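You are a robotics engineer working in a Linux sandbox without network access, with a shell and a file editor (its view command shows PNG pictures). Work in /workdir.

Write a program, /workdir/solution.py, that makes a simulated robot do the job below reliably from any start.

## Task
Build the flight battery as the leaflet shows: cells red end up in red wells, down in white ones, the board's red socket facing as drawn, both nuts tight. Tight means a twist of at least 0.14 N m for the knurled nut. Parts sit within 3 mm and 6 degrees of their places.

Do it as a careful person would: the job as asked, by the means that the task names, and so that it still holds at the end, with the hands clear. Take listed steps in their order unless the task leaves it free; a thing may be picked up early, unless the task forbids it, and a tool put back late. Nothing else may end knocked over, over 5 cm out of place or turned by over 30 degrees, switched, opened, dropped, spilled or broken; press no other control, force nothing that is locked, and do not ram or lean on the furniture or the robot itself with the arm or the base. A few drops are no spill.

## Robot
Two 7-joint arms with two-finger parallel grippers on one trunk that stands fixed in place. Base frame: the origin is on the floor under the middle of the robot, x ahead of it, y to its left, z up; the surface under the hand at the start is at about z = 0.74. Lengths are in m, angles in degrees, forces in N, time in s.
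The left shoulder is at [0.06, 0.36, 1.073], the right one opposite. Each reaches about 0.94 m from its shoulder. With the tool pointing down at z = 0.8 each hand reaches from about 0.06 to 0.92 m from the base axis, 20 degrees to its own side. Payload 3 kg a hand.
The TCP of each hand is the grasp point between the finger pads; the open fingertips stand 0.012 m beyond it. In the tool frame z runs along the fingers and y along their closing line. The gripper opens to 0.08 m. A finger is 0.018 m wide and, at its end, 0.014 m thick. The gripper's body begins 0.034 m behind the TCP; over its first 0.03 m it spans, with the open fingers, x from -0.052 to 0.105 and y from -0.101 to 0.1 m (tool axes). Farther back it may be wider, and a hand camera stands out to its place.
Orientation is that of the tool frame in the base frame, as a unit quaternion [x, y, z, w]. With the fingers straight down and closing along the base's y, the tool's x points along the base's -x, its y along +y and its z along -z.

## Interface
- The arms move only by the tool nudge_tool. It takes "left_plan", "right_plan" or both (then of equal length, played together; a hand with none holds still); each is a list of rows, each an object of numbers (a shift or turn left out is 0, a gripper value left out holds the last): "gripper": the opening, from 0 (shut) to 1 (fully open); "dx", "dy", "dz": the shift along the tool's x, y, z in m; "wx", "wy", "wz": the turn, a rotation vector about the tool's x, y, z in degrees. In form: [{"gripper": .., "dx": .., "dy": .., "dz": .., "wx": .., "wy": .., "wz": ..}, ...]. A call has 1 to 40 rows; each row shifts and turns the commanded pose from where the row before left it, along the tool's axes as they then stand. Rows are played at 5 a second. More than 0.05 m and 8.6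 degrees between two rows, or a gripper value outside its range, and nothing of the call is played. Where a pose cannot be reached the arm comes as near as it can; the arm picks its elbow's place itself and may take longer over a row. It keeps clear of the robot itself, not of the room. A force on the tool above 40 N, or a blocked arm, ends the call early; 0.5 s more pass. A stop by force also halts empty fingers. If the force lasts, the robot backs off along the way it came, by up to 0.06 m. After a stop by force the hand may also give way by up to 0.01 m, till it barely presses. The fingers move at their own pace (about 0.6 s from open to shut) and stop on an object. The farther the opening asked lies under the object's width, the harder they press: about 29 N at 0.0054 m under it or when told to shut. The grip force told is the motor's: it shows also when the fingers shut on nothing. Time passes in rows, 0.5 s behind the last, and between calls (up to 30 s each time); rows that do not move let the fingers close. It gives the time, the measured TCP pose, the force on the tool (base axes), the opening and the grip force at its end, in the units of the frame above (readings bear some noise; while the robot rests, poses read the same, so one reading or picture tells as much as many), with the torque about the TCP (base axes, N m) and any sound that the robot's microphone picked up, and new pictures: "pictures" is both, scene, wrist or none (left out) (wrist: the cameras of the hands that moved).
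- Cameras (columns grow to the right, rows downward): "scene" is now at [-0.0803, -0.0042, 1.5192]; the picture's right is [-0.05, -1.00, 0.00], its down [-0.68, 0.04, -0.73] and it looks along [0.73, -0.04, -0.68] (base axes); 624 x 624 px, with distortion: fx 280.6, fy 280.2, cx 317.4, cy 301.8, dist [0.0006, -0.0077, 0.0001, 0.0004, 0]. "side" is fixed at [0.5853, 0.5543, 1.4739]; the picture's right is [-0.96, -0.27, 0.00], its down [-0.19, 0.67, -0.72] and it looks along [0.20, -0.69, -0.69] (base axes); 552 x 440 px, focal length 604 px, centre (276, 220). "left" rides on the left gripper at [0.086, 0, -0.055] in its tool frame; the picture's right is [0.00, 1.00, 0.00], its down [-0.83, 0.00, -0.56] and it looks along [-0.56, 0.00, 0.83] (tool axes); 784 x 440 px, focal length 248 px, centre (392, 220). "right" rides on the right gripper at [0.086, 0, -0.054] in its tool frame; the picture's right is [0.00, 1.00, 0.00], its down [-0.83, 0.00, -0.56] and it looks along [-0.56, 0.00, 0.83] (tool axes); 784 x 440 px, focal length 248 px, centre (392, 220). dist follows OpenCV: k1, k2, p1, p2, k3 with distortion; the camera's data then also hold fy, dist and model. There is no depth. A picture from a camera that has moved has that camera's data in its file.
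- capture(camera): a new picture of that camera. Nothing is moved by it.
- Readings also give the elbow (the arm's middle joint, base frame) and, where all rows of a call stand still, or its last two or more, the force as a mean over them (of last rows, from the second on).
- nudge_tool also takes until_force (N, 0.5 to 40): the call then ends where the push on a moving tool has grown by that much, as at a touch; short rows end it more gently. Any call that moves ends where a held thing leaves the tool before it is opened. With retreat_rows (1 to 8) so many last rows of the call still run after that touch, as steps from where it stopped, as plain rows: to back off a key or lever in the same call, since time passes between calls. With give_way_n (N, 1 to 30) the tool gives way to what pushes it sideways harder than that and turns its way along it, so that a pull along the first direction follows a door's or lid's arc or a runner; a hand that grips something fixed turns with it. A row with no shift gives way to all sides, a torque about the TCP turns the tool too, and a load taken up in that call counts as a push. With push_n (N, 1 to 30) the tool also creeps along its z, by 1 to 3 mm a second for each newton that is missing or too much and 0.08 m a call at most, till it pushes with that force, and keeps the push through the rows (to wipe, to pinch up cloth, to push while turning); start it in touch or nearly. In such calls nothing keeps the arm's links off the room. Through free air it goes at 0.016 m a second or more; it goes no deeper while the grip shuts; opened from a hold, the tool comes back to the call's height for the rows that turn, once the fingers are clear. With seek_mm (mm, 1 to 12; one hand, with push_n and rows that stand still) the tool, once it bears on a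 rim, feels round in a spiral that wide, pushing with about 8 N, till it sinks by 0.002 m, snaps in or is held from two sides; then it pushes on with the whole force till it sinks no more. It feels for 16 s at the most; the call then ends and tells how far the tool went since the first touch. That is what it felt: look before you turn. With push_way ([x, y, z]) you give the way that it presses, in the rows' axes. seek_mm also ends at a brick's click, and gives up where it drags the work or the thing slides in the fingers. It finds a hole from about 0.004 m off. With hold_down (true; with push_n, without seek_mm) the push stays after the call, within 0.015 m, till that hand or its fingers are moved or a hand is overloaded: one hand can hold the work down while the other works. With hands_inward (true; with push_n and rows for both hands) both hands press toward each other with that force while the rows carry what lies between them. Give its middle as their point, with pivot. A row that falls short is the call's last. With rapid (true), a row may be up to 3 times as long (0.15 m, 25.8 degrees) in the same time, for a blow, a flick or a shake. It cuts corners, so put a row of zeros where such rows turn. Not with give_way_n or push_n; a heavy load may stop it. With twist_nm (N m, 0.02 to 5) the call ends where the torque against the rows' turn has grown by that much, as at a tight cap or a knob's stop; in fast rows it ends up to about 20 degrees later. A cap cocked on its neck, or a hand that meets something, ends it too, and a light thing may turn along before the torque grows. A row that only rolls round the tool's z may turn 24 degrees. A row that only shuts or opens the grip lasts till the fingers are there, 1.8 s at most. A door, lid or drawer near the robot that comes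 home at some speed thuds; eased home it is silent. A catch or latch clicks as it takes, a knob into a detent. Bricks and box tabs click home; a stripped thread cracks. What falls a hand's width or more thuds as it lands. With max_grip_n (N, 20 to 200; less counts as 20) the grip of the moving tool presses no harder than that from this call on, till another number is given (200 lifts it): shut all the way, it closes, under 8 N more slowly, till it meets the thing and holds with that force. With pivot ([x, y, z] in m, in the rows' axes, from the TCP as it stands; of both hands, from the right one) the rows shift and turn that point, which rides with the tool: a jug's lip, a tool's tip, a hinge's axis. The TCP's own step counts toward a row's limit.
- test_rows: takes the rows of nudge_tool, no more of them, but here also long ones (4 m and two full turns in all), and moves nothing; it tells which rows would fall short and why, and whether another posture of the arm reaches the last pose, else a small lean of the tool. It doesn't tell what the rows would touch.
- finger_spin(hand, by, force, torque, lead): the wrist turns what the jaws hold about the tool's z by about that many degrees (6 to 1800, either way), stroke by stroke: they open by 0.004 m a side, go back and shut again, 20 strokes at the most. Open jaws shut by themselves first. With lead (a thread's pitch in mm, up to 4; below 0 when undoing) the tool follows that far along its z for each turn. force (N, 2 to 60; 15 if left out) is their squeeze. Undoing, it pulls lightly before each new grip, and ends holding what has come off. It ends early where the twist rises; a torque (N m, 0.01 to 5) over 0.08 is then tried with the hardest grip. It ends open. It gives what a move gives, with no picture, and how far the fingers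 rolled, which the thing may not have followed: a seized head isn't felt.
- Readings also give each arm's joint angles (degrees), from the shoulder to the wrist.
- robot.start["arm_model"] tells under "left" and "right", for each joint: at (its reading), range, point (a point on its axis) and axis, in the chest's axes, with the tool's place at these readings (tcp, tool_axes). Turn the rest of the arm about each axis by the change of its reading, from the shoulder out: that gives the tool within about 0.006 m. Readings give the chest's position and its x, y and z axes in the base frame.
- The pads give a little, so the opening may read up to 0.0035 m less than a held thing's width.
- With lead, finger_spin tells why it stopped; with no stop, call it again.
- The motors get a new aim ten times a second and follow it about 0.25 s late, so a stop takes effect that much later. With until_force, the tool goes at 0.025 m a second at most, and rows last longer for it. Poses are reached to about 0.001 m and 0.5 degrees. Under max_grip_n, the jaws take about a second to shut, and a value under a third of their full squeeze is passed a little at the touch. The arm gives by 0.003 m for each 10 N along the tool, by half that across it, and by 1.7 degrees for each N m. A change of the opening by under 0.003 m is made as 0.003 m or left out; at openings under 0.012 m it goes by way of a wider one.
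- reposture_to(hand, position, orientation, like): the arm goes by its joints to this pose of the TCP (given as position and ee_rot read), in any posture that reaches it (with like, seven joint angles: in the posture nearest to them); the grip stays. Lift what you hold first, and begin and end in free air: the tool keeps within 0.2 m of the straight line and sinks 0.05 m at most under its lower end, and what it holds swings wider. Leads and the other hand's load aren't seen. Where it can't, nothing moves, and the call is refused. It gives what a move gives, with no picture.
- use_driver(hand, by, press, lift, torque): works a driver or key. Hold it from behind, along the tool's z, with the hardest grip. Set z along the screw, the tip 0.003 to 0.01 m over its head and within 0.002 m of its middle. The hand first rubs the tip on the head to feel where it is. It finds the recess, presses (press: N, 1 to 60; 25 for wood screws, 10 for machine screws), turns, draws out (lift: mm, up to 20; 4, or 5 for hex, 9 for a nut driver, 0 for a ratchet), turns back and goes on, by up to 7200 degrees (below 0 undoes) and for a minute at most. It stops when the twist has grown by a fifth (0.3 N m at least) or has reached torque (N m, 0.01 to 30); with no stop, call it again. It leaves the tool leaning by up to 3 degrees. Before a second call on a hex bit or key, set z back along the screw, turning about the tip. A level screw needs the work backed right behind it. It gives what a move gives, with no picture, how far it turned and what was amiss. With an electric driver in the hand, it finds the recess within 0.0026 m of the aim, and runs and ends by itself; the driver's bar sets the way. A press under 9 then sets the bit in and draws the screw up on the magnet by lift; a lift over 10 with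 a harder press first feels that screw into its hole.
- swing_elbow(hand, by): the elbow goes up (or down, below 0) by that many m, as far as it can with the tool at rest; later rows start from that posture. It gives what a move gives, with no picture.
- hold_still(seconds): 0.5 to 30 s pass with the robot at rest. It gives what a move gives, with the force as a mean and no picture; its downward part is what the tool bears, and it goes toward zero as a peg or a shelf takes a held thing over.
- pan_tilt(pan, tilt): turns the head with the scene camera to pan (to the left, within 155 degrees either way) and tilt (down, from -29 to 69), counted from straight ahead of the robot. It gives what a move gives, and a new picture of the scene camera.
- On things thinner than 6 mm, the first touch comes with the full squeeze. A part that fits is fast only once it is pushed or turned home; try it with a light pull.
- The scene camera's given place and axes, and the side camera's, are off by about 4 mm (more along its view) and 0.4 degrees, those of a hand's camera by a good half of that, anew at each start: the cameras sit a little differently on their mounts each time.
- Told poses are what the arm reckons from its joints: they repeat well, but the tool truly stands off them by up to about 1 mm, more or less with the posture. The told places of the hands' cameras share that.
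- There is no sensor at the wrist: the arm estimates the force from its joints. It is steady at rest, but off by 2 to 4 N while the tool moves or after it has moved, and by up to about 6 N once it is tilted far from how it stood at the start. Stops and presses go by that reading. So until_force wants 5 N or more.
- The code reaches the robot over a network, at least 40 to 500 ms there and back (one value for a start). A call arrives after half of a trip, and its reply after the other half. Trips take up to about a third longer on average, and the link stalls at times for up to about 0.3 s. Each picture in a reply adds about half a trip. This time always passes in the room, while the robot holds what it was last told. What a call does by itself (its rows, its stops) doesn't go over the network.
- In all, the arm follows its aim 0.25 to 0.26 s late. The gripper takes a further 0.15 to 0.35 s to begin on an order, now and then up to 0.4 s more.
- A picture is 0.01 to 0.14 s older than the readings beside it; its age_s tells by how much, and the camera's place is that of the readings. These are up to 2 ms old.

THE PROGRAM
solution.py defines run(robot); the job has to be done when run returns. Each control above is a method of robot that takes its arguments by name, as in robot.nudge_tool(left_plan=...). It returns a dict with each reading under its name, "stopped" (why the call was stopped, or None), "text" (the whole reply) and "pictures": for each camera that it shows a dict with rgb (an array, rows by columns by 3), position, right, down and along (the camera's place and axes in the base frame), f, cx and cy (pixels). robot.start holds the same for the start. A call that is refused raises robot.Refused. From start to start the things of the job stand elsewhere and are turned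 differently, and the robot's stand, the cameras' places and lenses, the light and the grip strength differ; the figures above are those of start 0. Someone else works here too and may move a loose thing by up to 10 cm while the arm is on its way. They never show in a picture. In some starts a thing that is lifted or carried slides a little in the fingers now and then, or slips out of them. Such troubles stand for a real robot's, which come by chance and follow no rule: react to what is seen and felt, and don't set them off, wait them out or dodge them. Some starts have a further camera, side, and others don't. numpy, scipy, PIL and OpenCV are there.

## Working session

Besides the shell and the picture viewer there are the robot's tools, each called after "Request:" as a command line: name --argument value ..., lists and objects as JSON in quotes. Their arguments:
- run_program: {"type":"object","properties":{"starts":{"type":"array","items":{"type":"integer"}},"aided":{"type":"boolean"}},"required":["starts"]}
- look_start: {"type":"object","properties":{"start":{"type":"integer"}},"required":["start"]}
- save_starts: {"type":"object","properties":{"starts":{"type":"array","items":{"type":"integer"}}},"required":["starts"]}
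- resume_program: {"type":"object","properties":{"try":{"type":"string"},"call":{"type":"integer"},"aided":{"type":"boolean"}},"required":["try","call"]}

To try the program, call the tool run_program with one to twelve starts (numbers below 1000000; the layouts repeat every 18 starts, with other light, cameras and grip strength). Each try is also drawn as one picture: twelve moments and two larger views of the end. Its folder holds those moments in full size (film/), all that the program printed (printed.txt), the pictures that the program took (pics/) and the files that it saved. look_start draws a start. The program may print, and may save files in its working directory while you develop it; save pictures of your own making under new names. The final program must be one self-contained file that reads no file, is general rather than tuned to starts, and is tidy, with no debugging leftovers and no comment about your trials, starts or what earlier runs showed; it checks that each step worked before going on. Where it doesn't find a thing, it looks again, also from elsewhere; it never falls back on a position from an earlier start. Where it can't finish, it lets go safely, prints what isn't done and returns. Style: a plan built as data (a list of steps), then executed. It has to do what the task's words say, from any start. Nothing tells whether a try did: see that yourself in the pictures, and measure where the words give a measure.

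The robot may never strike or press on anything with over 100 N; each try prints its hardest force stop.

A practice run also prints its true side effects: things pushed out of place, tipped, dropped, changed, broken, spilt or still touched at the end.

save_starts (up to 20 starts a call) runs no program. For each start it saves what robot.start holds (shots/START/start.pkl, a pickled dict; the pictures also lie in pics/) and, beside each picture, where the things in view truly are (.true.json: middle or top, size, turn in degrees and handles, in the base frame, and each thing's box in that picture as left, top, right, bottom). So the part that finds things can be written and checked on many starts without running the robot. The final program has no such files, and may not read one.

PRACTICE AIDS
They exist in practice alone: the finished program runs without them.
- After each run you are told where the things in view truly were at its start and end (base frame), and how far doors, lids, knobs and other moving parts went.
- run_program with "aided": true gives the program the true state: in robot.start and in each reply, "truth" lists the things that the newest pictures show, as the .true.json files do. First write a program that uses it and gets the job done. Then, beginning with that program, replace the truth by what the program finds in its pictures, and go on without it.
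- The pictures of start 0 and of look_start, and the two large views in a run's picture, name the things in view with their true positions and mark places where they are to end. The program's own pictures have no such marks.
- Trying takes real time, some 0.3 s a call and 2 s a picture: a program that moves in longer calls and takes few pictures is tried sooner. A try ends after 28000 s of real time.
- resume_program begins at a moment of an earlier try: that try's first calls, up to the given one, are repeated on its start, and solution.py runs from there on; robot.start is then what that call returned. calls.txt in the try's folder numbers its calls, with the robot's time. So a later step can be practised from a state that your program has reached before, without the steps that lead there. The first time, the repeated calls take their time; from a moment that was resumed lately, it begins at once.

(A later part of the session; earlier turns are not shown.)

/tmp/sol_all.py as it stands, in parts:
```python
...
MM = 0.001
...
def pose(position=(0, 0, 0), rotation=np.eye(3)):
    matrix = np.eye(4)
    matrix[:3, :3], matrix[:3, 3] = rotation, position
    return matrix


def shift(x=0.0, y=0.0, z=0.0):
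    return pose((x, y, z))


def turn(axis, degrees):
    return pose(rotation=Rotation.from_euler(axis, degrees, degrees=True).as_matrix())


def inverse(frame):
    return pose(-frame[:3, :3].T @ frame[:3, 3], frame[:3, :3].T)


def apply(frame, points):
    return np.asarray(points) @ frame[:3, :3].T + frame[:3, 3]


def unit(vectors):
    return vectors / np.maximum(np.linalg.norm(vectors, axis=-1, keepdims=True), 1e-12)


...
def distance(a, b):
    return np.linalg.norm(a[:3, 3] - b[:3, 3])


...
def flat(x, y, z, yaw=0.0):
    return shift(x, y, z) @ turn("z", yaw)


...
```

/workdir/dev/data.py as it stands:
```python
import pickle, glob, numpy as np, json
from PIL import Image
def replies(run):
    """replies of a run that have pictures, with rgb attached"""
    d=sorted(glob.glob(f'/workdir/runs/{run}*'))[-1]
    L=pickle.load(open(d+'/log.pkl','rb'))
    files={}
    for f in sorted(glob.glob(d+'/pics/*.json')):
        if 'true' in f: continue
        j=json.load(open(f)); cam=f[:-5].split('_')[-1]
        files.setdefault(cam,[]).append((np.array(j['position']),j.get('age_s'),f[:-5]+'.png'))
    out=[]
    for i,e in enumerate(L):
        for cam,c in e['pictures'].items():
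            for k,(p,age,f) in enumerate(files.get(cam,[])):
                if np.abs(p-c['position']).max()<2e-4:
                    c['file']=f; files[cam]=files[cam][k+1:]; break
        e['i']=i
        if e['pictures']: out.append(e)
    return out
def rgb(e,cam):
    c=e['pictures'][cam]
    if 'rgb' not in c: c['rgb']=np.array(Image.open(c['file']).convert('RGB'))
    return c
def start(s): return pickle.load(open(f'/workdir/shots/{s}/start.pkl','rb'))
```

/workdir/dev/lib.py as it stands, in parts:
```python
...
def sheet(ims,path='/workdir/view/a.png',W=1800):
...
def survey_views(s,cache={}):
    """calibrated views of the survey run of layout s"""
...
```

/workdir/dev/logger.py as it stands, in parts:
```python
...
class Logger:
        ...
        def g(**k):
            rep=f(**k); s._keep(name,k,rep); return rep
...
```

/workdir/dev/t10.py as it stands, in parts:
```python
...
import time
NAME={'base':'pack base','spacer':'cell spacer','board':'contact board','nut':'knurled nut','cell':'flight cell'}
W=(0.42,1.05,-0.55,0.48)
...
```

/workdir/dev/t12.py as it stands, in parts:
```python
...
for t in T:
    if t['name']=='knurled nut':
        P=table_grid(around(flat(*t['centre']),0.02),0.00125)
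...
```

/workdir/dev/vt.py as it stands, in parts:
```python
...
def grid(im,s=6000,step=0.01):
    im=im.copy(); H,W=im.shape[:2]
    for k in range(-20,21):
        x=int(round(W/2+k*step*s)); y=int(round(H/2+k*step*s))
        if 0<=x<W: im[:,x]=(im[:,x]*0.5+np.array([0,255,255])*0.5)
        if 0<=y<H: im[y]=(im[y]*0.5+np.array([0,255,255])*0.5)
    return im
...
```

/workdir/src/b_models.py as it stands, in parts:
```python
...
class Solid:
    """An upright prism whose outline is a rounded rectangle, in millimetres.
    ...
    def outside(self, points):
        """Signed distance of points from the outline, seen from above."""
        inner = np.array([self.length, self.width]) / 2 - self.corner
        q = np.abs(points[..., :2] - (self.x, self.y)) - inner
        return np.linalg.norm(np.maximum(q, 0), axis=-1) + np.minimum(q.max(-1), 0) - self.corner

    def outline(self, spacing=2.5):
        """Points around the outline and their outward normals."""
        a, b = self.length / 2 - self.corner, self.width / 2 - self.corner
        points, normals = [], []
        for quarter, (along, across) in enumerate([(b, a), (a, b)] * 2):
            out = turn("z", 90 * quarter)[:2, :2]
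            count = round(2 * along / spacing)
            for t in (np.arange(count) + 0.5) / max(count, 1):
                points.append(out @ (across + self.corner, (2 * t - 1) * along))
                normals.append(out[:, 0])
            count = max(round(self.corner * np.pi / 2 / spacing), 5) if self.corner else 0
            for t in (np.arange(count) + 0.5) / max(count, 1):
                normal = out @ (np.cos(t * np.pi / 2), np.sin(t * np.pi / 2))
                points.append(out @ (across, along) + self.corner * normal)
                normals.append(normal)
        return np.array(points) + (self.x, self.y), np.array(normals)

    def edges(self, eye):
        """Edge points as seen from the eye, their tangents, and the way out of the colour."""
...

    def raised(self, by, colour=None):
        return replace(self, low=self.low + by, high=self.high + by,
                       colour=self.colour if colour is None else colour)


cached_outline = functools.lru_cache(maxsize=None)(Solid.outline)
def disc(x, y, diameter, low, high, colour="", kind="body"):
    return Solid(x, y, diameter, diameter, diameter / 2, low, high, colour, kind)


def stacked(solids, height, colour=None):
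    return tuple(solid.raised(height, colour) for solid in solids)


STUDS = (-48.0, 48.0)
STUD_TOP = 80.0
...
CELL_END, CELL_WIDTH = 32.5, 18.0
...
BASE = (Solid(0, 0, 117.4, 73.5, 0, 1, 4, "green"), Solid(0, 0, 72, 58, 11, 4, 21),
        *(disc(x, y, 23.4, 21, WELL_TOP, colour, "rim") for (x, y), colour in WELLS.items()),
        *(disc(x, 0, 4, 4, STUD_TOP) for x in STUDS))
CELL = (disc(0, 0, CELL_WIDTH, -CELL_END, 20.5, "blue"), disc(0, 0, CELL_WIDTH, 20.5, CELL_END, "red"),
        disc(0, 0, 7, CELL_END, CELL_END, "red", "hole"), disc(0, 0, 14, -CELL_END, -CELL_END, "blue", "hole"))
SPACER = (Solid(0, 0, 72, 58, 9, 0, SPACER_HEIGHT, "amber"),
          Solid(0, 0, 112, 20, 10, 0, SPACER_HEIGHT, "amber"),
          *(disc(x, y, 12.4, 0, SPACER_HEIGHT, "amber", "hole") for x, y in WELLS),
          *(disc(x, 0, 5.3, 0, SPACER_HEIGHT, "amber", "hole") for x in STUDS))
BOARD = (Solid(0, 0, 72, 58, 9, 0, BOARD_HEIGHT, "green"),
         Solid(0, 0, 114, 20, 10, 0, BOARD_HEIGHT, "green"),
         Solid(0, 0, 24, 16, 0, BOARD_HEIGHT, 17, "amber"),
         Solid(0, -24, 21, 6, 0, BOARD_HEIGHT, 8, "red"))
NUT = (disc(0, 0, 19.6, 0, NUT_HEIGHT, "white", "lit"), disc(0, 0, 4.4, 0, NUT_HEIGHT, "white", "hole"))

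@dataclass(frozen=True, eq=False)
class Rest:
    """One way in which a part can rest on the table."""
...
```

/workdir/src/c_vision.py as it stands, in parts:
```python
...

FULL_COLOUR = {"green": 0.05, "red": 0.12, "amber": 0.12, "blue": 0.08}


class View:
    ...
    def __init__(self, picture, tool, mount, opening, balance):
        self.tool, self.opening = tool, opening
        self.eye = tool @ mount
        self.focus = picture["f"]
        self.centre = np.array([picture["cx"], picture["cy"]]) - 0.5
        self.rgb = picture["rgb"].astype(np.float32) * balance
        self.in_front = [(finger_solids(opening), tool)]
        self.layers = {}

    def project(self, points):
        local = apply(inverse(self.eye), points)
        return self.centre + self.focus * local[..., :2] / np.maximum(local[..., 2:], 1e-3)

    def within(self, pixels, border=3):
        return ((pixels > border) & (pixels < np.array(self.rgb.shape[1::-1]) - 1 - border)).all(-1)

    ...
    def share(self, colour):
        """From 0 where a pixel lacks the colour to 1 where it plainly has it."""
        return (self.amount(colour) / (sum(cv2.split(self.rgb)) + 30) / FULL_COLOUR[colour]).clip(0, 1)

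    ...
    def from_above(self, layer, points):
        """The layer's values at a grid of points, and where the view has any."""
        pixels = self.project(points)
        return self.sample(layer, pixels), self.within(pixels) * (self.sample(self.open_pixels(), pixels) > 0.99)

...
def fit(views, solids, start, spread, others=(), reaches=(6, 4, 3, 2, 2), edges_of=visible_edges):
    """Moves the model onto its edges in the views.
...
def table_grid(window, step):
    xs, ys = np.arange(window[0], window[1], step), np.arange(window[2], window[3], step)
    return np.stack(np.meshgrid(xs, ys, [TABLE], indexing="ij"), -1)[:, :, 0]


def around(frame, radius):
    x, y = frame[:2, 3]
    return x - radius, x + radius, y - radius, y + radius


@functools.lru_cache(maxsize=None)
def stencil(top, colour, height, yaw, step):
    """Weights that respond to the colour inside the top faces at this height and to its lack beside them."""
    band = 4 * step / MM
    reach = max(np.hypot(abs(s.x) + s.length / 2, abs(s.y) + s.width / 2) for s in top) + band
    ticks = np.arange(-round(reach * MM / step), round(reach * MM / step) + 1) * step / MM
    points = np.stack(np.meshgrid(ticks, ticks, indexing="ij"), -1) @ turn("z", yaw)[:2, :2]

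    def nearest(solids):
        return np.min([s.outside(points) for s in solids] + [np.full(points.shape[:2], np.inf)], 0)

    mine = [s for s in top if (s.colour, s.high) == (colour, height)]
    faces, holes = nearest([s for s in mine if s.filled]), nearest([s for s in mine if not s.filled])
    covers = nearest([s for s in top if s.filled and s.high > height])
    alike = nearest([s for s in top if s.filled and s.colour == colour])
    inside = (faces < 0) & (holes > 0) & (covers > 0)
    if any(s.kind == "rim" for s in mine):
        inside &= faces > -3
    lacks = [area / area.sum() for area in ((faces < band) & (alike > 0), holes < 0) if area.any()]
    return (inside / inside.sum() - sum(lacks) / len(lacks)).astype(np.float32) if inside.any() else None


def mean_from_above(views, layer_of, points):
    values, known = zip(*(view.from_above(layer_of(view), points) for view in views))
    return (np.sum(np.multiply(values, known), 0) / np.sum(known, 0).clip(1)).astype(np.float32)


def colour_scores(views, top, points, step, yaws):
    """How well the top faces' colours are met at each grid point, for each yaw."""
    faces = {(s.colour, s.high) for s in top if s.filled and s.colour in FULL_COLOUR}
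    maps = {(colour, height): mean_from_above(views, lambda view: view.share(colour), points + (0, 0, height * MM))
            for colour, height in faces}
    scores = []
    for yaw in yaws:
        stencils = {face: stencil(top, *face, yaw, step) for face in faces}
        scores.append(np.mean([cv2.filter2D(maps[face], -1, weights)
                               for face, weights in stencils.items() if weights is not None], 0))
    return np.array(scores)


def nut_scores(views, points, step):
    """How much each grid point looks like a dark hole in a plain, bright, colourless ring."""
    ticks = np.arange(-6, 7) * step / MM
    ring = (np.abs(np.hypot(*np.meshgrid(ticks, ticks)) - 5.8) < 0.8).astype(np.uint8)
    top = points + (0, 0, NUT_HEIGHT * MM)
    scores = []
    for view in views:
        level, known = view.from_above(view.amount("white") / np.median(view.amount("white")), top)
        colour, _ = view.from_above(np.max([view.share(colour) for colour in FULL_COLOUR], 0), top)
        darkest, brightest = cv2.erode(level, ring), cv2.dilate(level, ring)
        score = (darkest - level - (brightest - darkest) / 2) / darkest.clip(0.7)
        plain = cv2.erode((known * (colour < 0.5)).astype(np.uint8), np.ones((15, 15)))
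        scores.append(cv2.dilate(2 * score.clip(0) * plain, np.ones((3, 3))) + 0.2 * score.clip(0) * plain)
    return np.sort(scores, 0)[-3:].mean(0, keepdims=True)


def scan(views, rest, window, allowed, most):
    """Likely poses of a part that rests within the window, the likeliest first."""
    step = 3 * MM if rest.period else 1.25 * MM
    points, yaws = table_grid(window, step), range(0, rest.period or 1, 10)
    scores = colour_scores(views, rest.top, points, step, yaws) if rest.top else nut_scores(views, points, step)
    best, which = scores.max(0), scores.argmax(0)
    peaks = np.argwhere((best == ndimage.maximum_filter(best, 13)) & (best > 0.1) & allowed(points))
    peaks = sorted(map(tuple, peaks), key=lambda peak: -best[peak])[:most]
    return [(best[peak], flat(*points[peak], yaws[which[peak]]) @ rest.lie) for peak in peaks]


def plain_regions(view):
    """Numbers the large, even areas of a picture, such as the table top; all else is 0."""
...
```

```bash
cd /workdir; for r in 012 013 014; do echo == $r; wc -l runs/${r}_start12/printed.txt; cut -c1-200 runs/${r}_start12/printed.txt | tail -32; done
```

```text
== 012
54 runs/012_start12/printed.txt
turn -60 r [0.5957, -0.0935, 0.8292] F [0.2, 1.5, -0.8] T [-0.11, 0.04, -0.02] w 0.0281 0.0 None 548.5
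      yaw 85.5
grip r [0.5958, -0.0942, 0.8294] F [1.0, 1.4, 1.2] T [-0.15, -0.07, 0.12] w 0.0187 23.0 None 549.9
79.0 0.05 [-1.6, 1.3, 0.4] [-2.2, 1.0, -2.0] 134.0 None []
73.0 0.2 [-2.8, 1.3, 0.7] [-1.5, 1.0, -1.5] None None []
67.2 -0.07 [-2.8, 2.5, 1.5] [-1.4, 1.6, -1.8] None None []
60.9 0.29 [-1.7, 1.8, -1.0] [-1.4, 1.0, -0.5] 132.0 None []
54.7 0.12 [2.4, 1.9, -1.1] [-1.2, 0.6, -1.0] None None []
48.7 0.02 [-0.3, 1.6, 0.1] [-2.3, 1.1, -1.0] None None []
42.8 0.03 [1.3, 1.6, 0.0] [-1.3, 2.4, -0.6] 132.0 None []
37.1 0.23 [1.0, 0.7, -1.2] [-1.1, 2.8, -0.7] None None []
31.2 0.13 [0.5, 2.6, 0.4] [-1.0, 2.5, -0.8] None None []
25.0 -0.05 [2.2, 1.6, 0.9] [-0.7, 2.0, -0.8] 130.0 None []
grip r [0.5958, -0.0942, 0.8291] F [1.5, 1.1, 0.9] T [-0.01, 0.22, -0.1] w 0.0281 0.0 None 564.2
      pack [0.624, -0.055, 0.78] -125 0 [0.74, 0.82] | cont [0.624, -0.056, 0.82] -125 1 [0.811, 0.829] | knur [0.596, -0.094, 0.82] 130 0 [0.813, 0.826] | knur [0.651, -0.016, 0.82] -19 0 [0.814, 0.8
turn -60 r [0.5959, -0.0944, 0.8293] F [-0.1, 0.5, -0.6] T [-0.13, -0.25, 0.09] w 0.0281 0.0 None 565.8
      yaw 85.1
grip r [0.5958, -0.0945, 0.8292] F [0.5, 2.1, 0.1] T [-0.3, 0.02, 0.12] w 0.019 23.2 None 567.1
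78.8 0.11 [0.6, 2.3, -0.4] [-2.0, 2.5, -0.8] 130.0 None []
73.2 0.01 [-0.9, 1.1, 0.7] [-2.0, 3.0, -0.9] None None []
67.2 0.31 [-2.5, 2.3, 0.8] [-1.4, 2.4, -0.8] None None []
60.7 0.06 [0.8, 1.4, 0.5] [-1.5, 2.4, -0.8] 129.0 None []
54.8 0.04 [-0.8, 2.8, 0.7] [-1.4, 1.9, -1.0] None None []
48.9 -0.09 [-5.9, 1.5, 2.8] [-2.2, 3.0, -0.9] None None []
42.7 -0.07 [-0.5, 1.1, -0.7] [-3.4, 2.5, -0.9] 130.0 None []
37.2 0.01 [-0.2, 2.2, -0.1] [-3.5, 2.3, -0.6] None None []
31.1 0.38 [-0.5, 2.7, -1.3] [-2.9, 1.7, -0.8] None None []
25.0 0.12 [0.4, 2.3, 0.1] [-2.8, 1.9, -0.7] 127.0 None []
grip r [0.596, -0.0939, 0.8292] F [0.8, 1.7, -0.1] T [-0.1, 0.03, 0.03] w 0.0281 0.0 None 581.4
      pack [0.623, -0.055, 0.78] -125 0 [0.74, 0.82] | cont [0.624, -0.056, 0.82] -125 1 [0.811, 0.829] | knur [0.596, -0.094, 0.82] 127 0 [0.813, 0.826] | knur [0.651, -0.016, 0.82] -19 0 [0.814, 0.8
turn -60 r [0.5955, -0.0941, 0.8291] F [2.3, 1.5, 0.6] T [-0.03, 0.09, -0.02] w 0.0281 0.1 None 582.9
      yaw 85.2
== 013
59 runs/013_start12/printed.txt
grip r [0.5952, -0.0943, 0.8271] F [-1.7, 1.1, -0.4] T [-0.04, 0.0, -0.14] w 0.0192 22.4 None 619.2
turn 60 r [0.5954, -0.0941, 0.8271] F [-1.5, 3.1, 0.5] T [-0.2, -0.01, 0.32] w 0.0192 22.9 None 620.5
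      yaw 24.8
grip r [0.5954, -0.0941, 0.8271] F [1.6, 0.5, 0.1] T [-0.05, -0.04, 0.12] w 0.0281 0.0 None 622.3
>> 0.8268 20 drop 0.2 (126.0, -126.0)
 err [ 0.5 -0.5  0.2] [-0.01 -0.16  0.06] r [0.5965, -0.0947, 0.827] F [-0.6, 1.7, -1.0] T [0.03, -0.15, -0.16] w 0.0281 0.0 None 625.9
grip r [0.596, -0.0947, 0.827] F [-1.7, 2.0, -0.4] T [-0.19, 0.08, 0.0] w 0.0192 22.8 None 627.3
turn 60 r [0.596, -0.0945, 0.827] F [-4.6, 1.4, 0.7] T [-0.07, -0.04, 0.11] w 0.019 23.3 None 631.1
      yaw 25.3
grip r [0.5965, -0.0948, 0.8271] F [0.5, 1.8, 0.0] T [-0.19, 0.1, 0.02] w 0.0281 0.1 None 632.4
>> 0.8268 4 drop 0.09 (126.0, -125.0)
 err [ 0.2 -0.3  0.3] [0.09 0.24 0.06] r [0.5962, -0.0945, 0.8271] F [-0.4, 1.6, -2.2] T [-0.06, -0.23, -0.02] w 0.0281 0.1 None 636.1
grip r [0.5963, -0.0944, 0.8272] F [-0.6, 1.9, -1.9] T [-0.11, -0.23, -0.05] w 0.0192 22.4 None 637.5
turn 60 r [0.5958, -0.0939, 0.8271] F [-1.0, 1.8, 0.4] T [-0.17, -0.04, 0.21] w 0.019 23.2 None 641.2
      yaw 25.0
grip r [0.5959, -0.0941, 0.8271] F [0.5, 1.7, -1.3] T [-0.3, -0.06, 0.13] w 0.0281 0.0 None 642.9
>> 0.8268 4 drop 0.08 (124.0, -126.0)
 err [-0.1 -0.2  0.4] [ 0.16 -0.01  0.06] r [0.5959, -0.0944, 0.8272] F [1.5, 2.4, -0.8] T [-0.16, -0.01, 0.12] w 0.0281 0.1 None 646.6
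grip r [0.5956, -0.0944, 0.8272] F [1.3, 2.3, -0.5] T [-0.26, 0.13, 0.1] w 0.0192 22.8 None 648.0
turn 60 r [0.5959, -0.0943, 0.827] F [-1.6, 1.8, 0.3] T [-0.28, -0.31, -0.06] w 0.019 23.0 None 649.3
      yaw 24.8
grip r [0.596, -0.0942, 0.8271] F [-0.5, 0.5, 0.3] T [-0.28, -0.31, -0.11] w 0.0281 0.2 None 650.7
>> 0.8268 20 drop 0.05 (124.0, -125.0)
 err [ 0.   0.  -0.4] [ 0.    0.   -0.08] r [0.596, -0.0942, 0.8271] F [1.7, 0.4, -0.6] T [-0.07, -0.07, 0.22] w 0.0281 0.1 None 653.6
spin r [0.595, -0.0946, 0.8278] F [0.8, 1.3, 1.0] T [-0.3, -0.18, 0.06] w 0.0307 0.0 None 659.8
   | fingers rolled: 25.0
   | strokes: 1
>> (122.0, -126.0) 29.79608998412611
spin r [0.5949, -0.0936, 0.8278] F [0.0, 1.2, -1.4] T [-0.03, -0.29, 0.07] w 0.0302 0.0 None 666.7
   | fingers rolled: 25.0
   | strokes: 1
>> (122.0, -126.0) 4.9303543785448705
== 014
25 runs/014_start12/printed.txt
(122.0, -126.0)
0.1 free *13(0.01 0.4) *1(0.00 0.5) *3(0.00 0.2) 48(0.01 0.3) *8(0.00 0.2) 48(-0.01 2.3)
0.1 grip 48(0.03 0.8) *12(-0.09 0.3) *14(-0.03 0.4) *0(-0.09 0.1) *2(-0.10 0.4) *14(0.04 0.9)
(128.0, -125.0)
0.15 free 48(0.02 0.2) *8(0.00 0.3) 48(0.01 0.4) 48(0.01 0.3) 48(0.00 0.3) *34(0.00 0.1)
0.15 grip *7(0.01 0.5) *12(0.05 0.6) *3(-0.11 0.3) *6(0.13 1.1) *4(0.01 0.8) *8(0.00 0.9)
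(133.0, -125.0)
0.2 free 47(0.06 0.2) 47(0.00 0.9) 48(0.00 0.2) 48(0.00 0.1) 48(0.01 0.2) *7(0.00 1.3)
0.2 grip *6(-0.05 0.3) *47(0.02 1.3) *7(-0.08 0.1) *4(-0.05 0.6) *5(-0.02 0.2) *6(0.00 0.3)
(134.0, -124.0)
0.25 free 48(-0.01 0.2) 48(0.00 0.3) 48(-0.03 0.1) *22(0.00 0.4) 48(0.05 0.3) 48(-0.06 0.6)
0.25 grip *4(0.01 1.3) 47(0.11 0.4) *8(0.01 0.2) *5(-0.09 0.3) *6(0.01 0.6) *8(0.06 0.6)
(134.0, -124.0)
0.3 free 48(0.01 0.6) 48(0.05 0.6) 47(0.00 1.8) 48(-0.02 1.2) 48(-0.02 0.5) 48(0.01 0.3)
0.3 grip *9(0.09 0.5) *5(-0.09 0.5) *8(0.05 0.2) 47(0.23 0.6) *24(-0.06 0.2) *7(0.02 1.3)
(132.0, -124.0)
0.35 free 48(0.00 0.2) 48(0.00 0.2) 48(0.07 0.9) 48(0.00 0.4) 48(0.00 0.4) 47(0.01 0.0)
0.35 grip 48(0.14 0.0) *8(-0.03 0.4) 47(0.09 0.7) 48(0.11 0.7) *9(-0.03 0.4) 47(0.06 0.6)
(128.0, -126.0)
0.4 free 48(0.00 0.2) 48(-0.02 1.1) 48(0.00 0.4) 48(0.01 0.6) 48(0.00 0.3) 48(0.01 0.2)
0.4 grip *11(-0.02 0.3) *11(-0.03 0.8) 47(0.13 0.5) 48(0.11 0.6) 47(0.05 0.2) 48(0.03 0.6)
(126.0, -126.0)
0.5 free 48(-0.01 1.0) 48(0.00 0.4) 48(0.00 0.3) 48(0.01 0.2) 48(-0.01 0.7) 48(0.02 0.1)
0.5 grip 48(0.06 0.6) 47(-0.02 1.5) 48(-0.04 0.9) 48(0.04 0.4) 47(-0.01 0.4) 48(-0.07 0.7)
(125.0, -125.0)
```

```bash
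cd /workdir; grep -h "|" runs/0{09,10,11,12,13}_start12/printed.txt | grep -v "pack \[" | cut -c1-220 | sort | uniq -c | sort -rn | head -20; grep -h finger_spin runs/013_start12/calls.txt | cut -c1-200 | tail -12; grep -n -B3 -A8 "^spin" runs/010_start12/printed.txt | cut -c1-220 | tail -50
```

```text
      4    | stopped in row 2 (right hand): the torque grew by the amount asked; the commanded pose is now the measured one
      4    | fingers rolled: 720.0
      3    | strokes: 6
      3    | strokes: 5
      3    | fingers rolled: 540.0
      2    | strokes: 4
      2    | strokes: 1
      2    | fingers rolled: 25.0
      1    | strokes: 7
      1    | stopped: the twist at the wrist rose to the torque asked for
      1    | stopped in row 8 (right hand): the torque grew by the amount asked; the commanded pose is now the measured one
      1    | stopped in row 8 (right hand): the force on the tool changed by as much as was asked; the commanded pose now lies on the row's line, as far along as the tool got
      1    | stopped in row 6 (right hand): the torque grew by the amount asked; the commanded pose is now the measured one
      1    | stopped in row 6 (right hand): the force on the tool changed by as much as was asked; the commanded pose now lies on the row's line, as far along as the tool got
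      1    | stopped in row 4 (right hand): the torque grew by the amount asked; the commanded pose is now the measured one
      1    | stopped in row 10 (right hand): the torque grew by the amount asked; the commanded pose is now the measured one
      1    | right hand out of reach, approached as far as the arm can: row 7 (row 7: joint 7 at its end (1 is at the shoulder); short by 0.0 m and 23.0 degrees)
      1    | right hand out of reach, approached as far as the arm can: row 7 (row 7: joint 7 at its end (1 is at the shoulder); short by 0.0 m and 10.0 degrees)
      1    | right hand out of reach, approached as far as the arm can: row 3 (row 3: joint 7 at its end (1 is at the shoulder); short by 0.0 m and 24.0 degrees)
      1    | right hand out of reach, approached as far as the arm can: row 1 (row 1: joint 7 at its end (1 is at the shoulder); short by 0.0 m and 22.0 degrees)
156 360.9 s finger_spin
161 406.9 s finger_spin
163 446.9 s finger_spin
165 487.0 s finger_spin
167 515.4 s finger_spin
260 659.8 s finger_spin
262 666.7 s finger_spin
```

```bash
cd /workdir; python3 - <<'E'
s=open('src/b_models.py').read()
s=s.replace('''    def outline(self, spacing=2.5):''','''    def gap(self, points):
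        """Signed distance of points from the solid."""
        beside = self.outside(points)
        beyond = np.maximum(self.low - points[..., 2], points[..., 2] - self.high)
        return np.hypot(beside.clip(0), beyond.clip(0)) + np.maximum(beside, beyond).clip(max=0)

    def outline(self, spacing=2.5):''')
s=s.replace('''
    def raised(self, by, colour=None):
        return replace(self, low=self.low + by, high=self.high + by,
                       colour=self.colour if colour is None else colour)
''','')
s=s.replace('''def stacked(solids, height, colour=None):
    return tuple(solid.raised(height, colour) for solid in solids)


''','')
i=s.index('@dataclass(frozen=True, eq=False)\nclass Rest')
s=s[:i]+'''@functools.lru_cache(maxsize=None)
def surface(solids):
    """Points on the upper and lower faces of a model, in metres."""
    points = []
    for solid in solids:
        if solid.filled:
            rim, middle = solid.outline(4.0)[0], np.array([solid.x, solid.y])
            face = np.vstack([rim, (rim[::3] + middle) / 2, middle])
            points += [np.c_[face, np.full(len(face), z)] for z in (solid.low, solid.high)]
    return np.vstack(points) * MM


@dataclass(frozen=True)
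class Grip:
    """One way to take a resting part; the measures are in millimetres."""
    x: float            # where along the part
    tips: float         # the height of the fingertips above the part's foot
    yaws: tuple
    opening: float
    width: float


@dataclass(frozen=True, eq=False)
class Rest:
    """One way in which a part can rest on the table."""
    name: str
    solids: tuple       # the part's model
    top: tuple          # what it looks like from above
    period: int         # the turn after which it looks the same; 0 if it is round
    grips: tuple
    lie: np.ndarray = field(default_factory=pose)       # the model's frame over its foot
    perch: float = 0.0  # how much higher it stands in its holder, in millimetres


ALL_ROUND = tuple(range(0, 360, 15))
BY_THE_END = (Grip(0, 46, ALL_ROUND, 28, CELL_WIDTH),)
RESTS = (
    Rest("base", BASE, BASE, 360, tuple(Grip(x, 48, ALL_ROUND, 28, 4) for x in STUDS)),
    Rest("cell", CELL, (disc(0, 0, 18, 0, 67, "red"), disc(0, 0, 7, 0, 67, "red", "hole")), 0,
         BY_THE_END, shift(z=CELL_END * MM), 4),
    Rest("cell", CELL, (disc(0, 0, 18, 0, 67, "blue"), disc(0, 0, 13, 0, 67, "blue", "hole")), 0,
         BY_THE_END, shift(z=CELL_END * MM) @ turn("x", 180), 4),
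    Rest("cell", CELL, (Solid(-6, 0, 53, 18, 0, 0, 10, "blue"), Solid(26.5, 0, 12, 18, 0, 0, 10, "red")), 360,
         (Grip(-21, 2.5, (0,), 36, CELL_WIDTH), Grip(21, 2.5, (180,), 36, CELL_WIDTH)),
         shift(z=CELL_WIDTH / 2 * MM) @ turn("y", 90)),
    Rest("spacer", SPACER, SPACER[:2], 180, (Grip(0, 2.5, (0, 180), 72, 58),)),
    Rest("board", BOARD, BOARD, 360, (Grip(0, 5, (90, 270), 38, 24), Grip(0, 10, (0, 180), 30, 16))),
    Rest("nut", NUT, (), 0, (Grip(0, 3.5, ALL_ROUND, 34, 19.6),)),
)
KIT = {"base": 1, "cell": 6, "spacer": 1, "board": 1, "nut": 2}


def finger_solids(opening):
    """The fingers in the tool's frame."""
    half = opening / MM / 2
    return tuple(Solid(0, side * (half + thick / 2), 18, thick, 0, low, high)
                 for side in (-1, 1) for thick, low, high in ((14, -9, 12), (20, -21, -9), (27, -34, -21)))


HAND_BODY = (Solid(0, 0, 54, 202, 10, -100, -34), Solid(-40, 0, 24, 32, 0, -87, -42),
             Solid(91, 0, 34, 30, 0, -100, -49), Solid(50, 0, 50, 40, 0, -100, -60), disc(0, 0, 110, -290, -100))
'''
open('src/b_models.py','w').write(s)

s=open('src/c_vision.py').read()
s=s.replace('''        self.rgb = picture["rgb"].astype(np.float32) * balance
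''','''        self.rgb = np.minimum(picture["rgb"][:FREE_ROWS] * balance, 255 * balance.min()).astype(np.float32)
''')
s=s.replace('''"blue": 0.08}
''','''"blue": 0.08}
FREE_ROWS = 404     # the hand's body fills the rows of a picture below this
''')
s=s.replace('''        colour, _ = view.from_above(np.max([view.share(colour) for colour in FULL_COLOUR], 0), top)
''','''        tint, _ = view.from_above(np.max([view.share(colour) for colour in FULL_COLOUR], 0), top)
''')
s=s.replace('''        plain = cv2.erode((known * (colour < 0.5)).astype(np.uint8), np.ones((15, 15)))
        scores.append(cv2.dilate(2 * score.clip(0) * plain, np.ones((3, 3))) + 0.2 * score.clip(0) * plain)
    return np.sort(scores, 0)[-3:].mean(0, keepdims=True)''','''        score = score.clip(0) * cv2.erode(known.astype(np.uint8), ring) * (cv2.blur(tint, (15, 15)) < 0.3)
        scores.append(2 * cv2.dilate(score, np.ones((3, 3))) + 0.2 * score)
    return np.sort(scores, 0)[-3:].mean(0, keepdims=True)''')
s=s.replace('''    return [(best[peak], flat(*points[peak], yaws[which[peak]]) @ rest.lie) for peak in peaks]''','''    return [flat(*points[peak], yaws[which[peak]]) for peak in peaks]''')
s=s.replace('"""Likely poses of a part that rests within the window, the likeliest first."""','"""Likely places of the foot of a part that rests within the window, the likeliest first."""')
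s=s.replace('''

def around(frame, radius):
    x, y = frame[:2, 3]
    return x - radius, x + radius, y - radius, y + radius
''','')
open('src/c_vision.py','w').write(s)
E
cat > src/d_bench.py <<'E'


# ------------------------------------------------------------------- bench

WINDOW, GRID = (0.40, 1.14, -0.62, 0.54), 0.005
HOLDER_HEIGHT, LEAFLET_HEIGHT, LEAFLET_SLOPE = 0.016, 0.27, 2.75


@dataclass(eq=False)
class Part:
    rest: Rest
    pose: np.ndarray        # in the base frame; in the tool's while it is held; in the pack's once it is built in
    quality: float = 1.0    # how well it was seen

    @property
    def name(self):
        return self.rest.name

    @property
    def solids(self):
        return self.rest.solids

    @property
    def foot(self):
        return self.pose @ inverse(self.rest.lie)


def sighting(views, rest, foot, others=(), reaches=(6, 4, 3, 2, 2)):
    """The part as the views nearest to it show it, if it rests about there."""
    facing = [view for view in views if view.within(view.project(foot[:3, 3]))]
    spread = (4, 4, 0.3 + rest.perch / 2, *np.abs(rest.lie[2, :3]) * (6 if rest.period else 0) + 0.01)
    start = foot @ shift(z=rest.perch / 2 * MM) @ rest.lie
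    fits = sorted((fit([view], rest.solids, start, spread, others, reaches)
                   for view in sorted(facing, key=lambda view: distance(view.eye, foot))[:3]),
                  key=lambda result: -result.quality)
    if not fits:
        return Part(rest, start, 0.0)
    return Part(rest, fits[0].pose, np.mean([result.quality for result in fits[:2]]))


class Bench:
    """What is known of the table and of the things on it."""

    def __init__(self):
        self.base, self.built, self.loose = None, [], []
        self.grid = table_grid(WINDOW, GRID)
        self.heights = np.zeros(self.grid.shape[:2])    # of the things that are no parts
        self.top = np.zeros(self.grid.shape[:2], bool)  # the stretch of table that the kit lies on

    @staticmethod
    def at(layer, points):
        index = ((points[..., :2] - WINDOW[::2]) / GRID).round().astype(int).clip(0, np.array(layer.shape) - 1)
        return layer[index[..., 0], index[..., 1]]

    def things(self, but=None):
        """The models of the known parts with their poses."""
        parts = [part for part in (self.base, *self.loose) if part and part is not but]
        return ([(part.solids, part.pose) for part in parts]
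                + [(part.solids, self.base.pose @ part.pose) for part in self.built if part is not but])

    def obstacles(self, but=None):
        """Points on everything that stands on the table."""
        ground = (self.grid + self.heights[..., None] * (0, 0, 1))[::2, ::2][self.heights[::2, ::2] > 0]
        return np.vstack([ground, *(apply(frame, surface(solids)) for solids, frame in self.things(but))])

    def footprint(self, things):
        """How far each grid point is from the things, seen from above."""
        taken = np.zeros(self.grid.shape[:2], np.uint8)
        for solids, frame in things:
            cells = ((apply(frame, surface(solids))[:, :2] - WINDOW[::2]) / GRID).round().astype(np.int32)
            cv2.fillConvexPoly(taken, cv2.convexHull(cells[:, ::-1].copy()), 1)
        return ndimage.distance_transform_edt(taken == 0) * GRID

    def missing(self):
        have = [part.name for part in (self.base, *self.built, *self.loose) if part]
        return [name for name, count in KIT.items() for _ in range(count - have.count(name))]

    def read(self, views):
        """Finds the parts and maps the table anew."""
        regions = [plain_regions(view) for view in views]
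        bare, seen = np.any([(known * plain > 0.5, known > 0) for plain, known in (
            view.from_above(np.sign(numbers), self.grid) for view, numbers in zip(views, regions))], 0)
        self.find_parts(views, bare)
        if self.base:
            self.map_table(views, regions, seen & ~bare)

    def find_parts(self, views, bare):
        likely = (ndimage.distance_transform_edt(~bare) * GRID < 0.055) & ndimage.binary_dilation(~bare)
        built = self.things()[1 + len(self.loose):]
        self.loose, pack = [], self.base and built
        for name in KIT:
            wanted = KIT[name] - sum(part.name == name for part in self.built)
            found = [sighting(views, rest, foot) for rest in RESTS if rest.name == name and wanted
                     for foot in scan(views, rest, WINDOW, lambda points: self.at(likely, points), wanted + 2)]
            kept = []
            for part in sorted(found, key=lambda part: -part.quality):
                if part.quality > 0.42 and all(distance(part.pose, rival.pose) > 0.017 for rival in kept):
                    kept.append(part)
            if name == "base":
                self.base = kept[0] if kept else None
                likely &= self.footprint(self.things()) > 0 if kept else True
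            else:
                self.loose += kept[:wanted]

    def map_table(self, views, regions, covered):
        """Takes what covers the table and is no part for a heap as steep as a leaflet."""
        ring = apply(self.base.pose, 0.09 * unit(disc(0, 0, 180, 0, 0).edges(np.ones(3))[0] * (1, 1, 0)))
        votes = np.zeros(self.grid.shape[:2])
        for view, numbers in zip(views, regions):
            around, known = view.from_above(numbers, ring[None])
            around = around[(known > 0) & (around > 0)].round().astype(int)
            if len(around):
                votes += np.prod(view.from_above((numbers == np.bincount(around).argmax()).astype(np.float32),
                                                 self.grid), 0)
        top = np.zeros(votes.shape, np.uint8)
        cv2.fillConvexPoly(top, cv2.convexHull(cv2.findNonZero((votes > 1.5).astype(np.uint8))), 1)
        self.top = top > 0
        cells = [(part.solids, part.pose) for part in self.loose if part.name == "cell"]
        covered = ndimage.binary_opening(covered & (self.footprint(self.things()[:1] + [
            (part.solids, part.pose) for part in self.loose if part.name != "cell"]) > 0.012), np.ones((6, 6)))
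        heaps = covered & (self.footprint(cells) > 0.03) if cells else covered
        self.heights = np.maximum(covered * HOLDER_HEIGHT, (LEAFLET_SLOPE * GRID * (
            ndimage.distance_transform_edt(heaps) - 1)).clip(0, LEAFLET_HEIGHT))
E
cd dev; cat > t13.py <<'E'
from lib import *
import time
NAME={'base':'pack base','spacer':'cell spacer','board':'contact board','nut':'knurled nut','cell':'flight cell'}
def rebalance(V):
    P=table_grid((0.58,0.82,-0.3,0.2),0.01)
    for v in V:
        c,k=v.from_above(v.rgb,P); g=np.median(c[k>0],0); v.rgb=v.rgb*(g.mean()/g).astype(np.float32)
def picture(b,k=2):
    im=np.dstack([(np.sqrt(b.heights/0.27)*255),b.top*90,(b.footprint(b.things())==0)*255]).astype(np.uint8)
    return cv2.resize(im[::-1,::-1],None,fx=k,fy=k,interpolation=cv2.INTER_NEAREST)
if __name__=='__main__':
  ims=[]
  for s in range(18):
    a,V,T=survey_views(s); rebalance(V); t=time.time(); b=Bench(); b.read(V)
    print(s,'%.1fs'%(time.time()-t),b.missing(),' '.join('%s%d %.2f'%(p.name[:2],RESTS.index(p.rest),p.quality)+(' [%.0f]'%(1000*min(np.linalg.norm(p.pose[:2,3]-t['centre'][:2]) for t in T if t['name']==NAME[p.name])) if T else '') for p in [b.base]+b.loose))
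    ims.append(picture(b)); pickle.dump(([(RESTS.index(p.rest),p.pose) for p in [b.base]+b.loose],b.heights,b.top),open(f'/tmp/bench{s}.pkl','wb'))
  sheet(ims,W=1860)
E
python3 t13.py
```

```text
0 4.1s [] ba0 0.83 ce1 0.76 ce1 0.75 ce2 0.74 ce1 0.72 ce2 0.71 ce1 0.69 sp4 0.72 bo5 0.65 nu6 1.00 nu6 1.00
1 3.8s [] ba0 0.88 [1] ce1 0.91 [0] ce2 0.81 [1] ce1 0.76 [1] ce1 0.75 [2] ce2 0.74 [1] ce1 0.69 [2] sp4 0.85 [1] bo5 0.68 [1] nu6 1.00 [1] nu6 1.00 [1]
2 3.6s [] ba0 0.84 [1] ce1 0.75 [2] ce1 0.75 [1] ce2 0.75 [3] ce1 0.71 [2] ce1 0.70 [3] ce2 0.67 [3] sp4 0.59 [2] bo5 0.74 [2] nu6 1.00 [2] nu6 1.00 [2]
3 4.0s [] ba0 0.77 [1] ce1 0.91 [3] ce1 0.74 [2] ce1 0.73 [1] ce2 0.72 [2] ce1 0.69 [1] ce2 0.61 [2] sp4 0.71 [2] bo5 0.60 [1] nu6 1.00 [0] nu6 1.00 [1]
4 4.1s [] ba0 0.89 [0] ce2 0.78 [1] ce1 0.77 [2] ce1 0.75 [1] ce2 0.74 [2] ce1 0.71 [1] ce1 0.70 [1] sp4 0.74 [0] bo5 0.63 [2] nu6 1.00 [1] nu6 1.00 [1]
5 3.8s [] ba0 0.84 [1] ce1 0.78 [2] ce2 0.76 [1] ce1 0.75 [1] ce1 0.72 [1] ce2 0.68 [3] ce1 0.60 [1] sp4 0.82 [0] bo5 0.72 [2] nu6 1.00 [2] nu6 1.00 [2]
6 3.7s [] ba0 0.84 ce1 0.74 ce2 0.72 ce1 0.70 ce2 0.70 ce1 0.67 ce1 0.65 sp4 0.66 bo5 0.75 nu6 1.00 nu6 1.00
7 3.7s [] ba0 0.88 ce2 0.78 ce2 0.77 ce1 0.73 ce1 0.70 ce1 0.68 ce1 0.68 sp4 0.64 bo5 0.74 nu6 1.00 nu6 0.98
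8 3.7s [] ba0 0.89 ce2 0.77 ce1 0.75 ce2 0.71 ce1 0.70 ce1 0.62 ce1 0.60 sp4 0.75 bo5 0.55 nu6 1.00 nu6 0.98
9 3.7s [] ba0 0.91 ce2 0.83 ce2 0.80 ce1 0.79 ce1 0.76 ce1 0.75 ce1 0.72 sp4 0.65 bo5 0.63 nu6 1.00 nu6 1.00
10 3.9s [] ba0 0.68 [2] ce1 0.81 [2] ce1 0.71 [5] ce1 0.70 [2] ce1 0.69 [3] ce2 0.65 [2] ce2 0.54 [4] sp4 0.54 [2] bo5 0.64 [1] nu6 1.00 [1] nu6 1.00 [0]
11 3.8s [] ba0 0.87 ce1 0.72 ce1 0.68 ce2 0.68 ce1 0.62 ce1 0.57 ce2 0.52 sp4 0.58 bo5 0.60 nu6 1.00 nu6 1.00
12 4.0s [] ba0 0.96 [1] ce1 0.79 [2] ce1 0.75 [3] ce2 0.74 [2] ce2 0.74 [2] ce1 0.69 [3] ce1 0.69 [3] sp4 0.76 [2] bo5 0.66 [2] nu6 1.00 [1] nu6 1.00 [1]
13 4.0s [] ba0 0.85 ce2 0.75 ce1 0.74 ce2 0.73 ce1 0.69 ce1 0.66 ce1 0.63 sp4 0.76 bo5 0.74 nu6 1.00 nu6 1.00
14 4.1s [] ba0 0.88 ce2 0.80 ce1 0.78 ce1 0.72 ce2 0.72 ce1 0.69 ce1 0.67 sp4 0.64 bo5 0.76 nu6 1.00 nu6 1.00
15 3.8s [] ba0 0.83 ce1 0.76 ce2 0.66 ce1 0.64 ce1 0.60 ce2 0.57 ce1 0.55 sp4 0.82 bo5 0.72 nu6 1.00 nu6 1.00
16 3.7s [] ba0 0.90 [2] ce1 0.78 [2] ce1 0.76 [2] ce1 0.70 [2] ce2 0.70 [2] ce1 0.65 [1] ce2 0.64 [2] sp4 0.60 [1] bo5 0.68 [1] nu6 1.00 [0] nu6 1.00 [1]
17 3.7s [] ba0 0.90 [3] ce1 0.87 [1] ce2 0.79 [3] ce1 0.78 [4] ce1 0.75 [3] ce1 0.68 [4] ce2 0.68 [4] sp4 0.82 [1] bo5 0.71 [1] nu6 1.00 [2] nu6 1.00 [2]
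```

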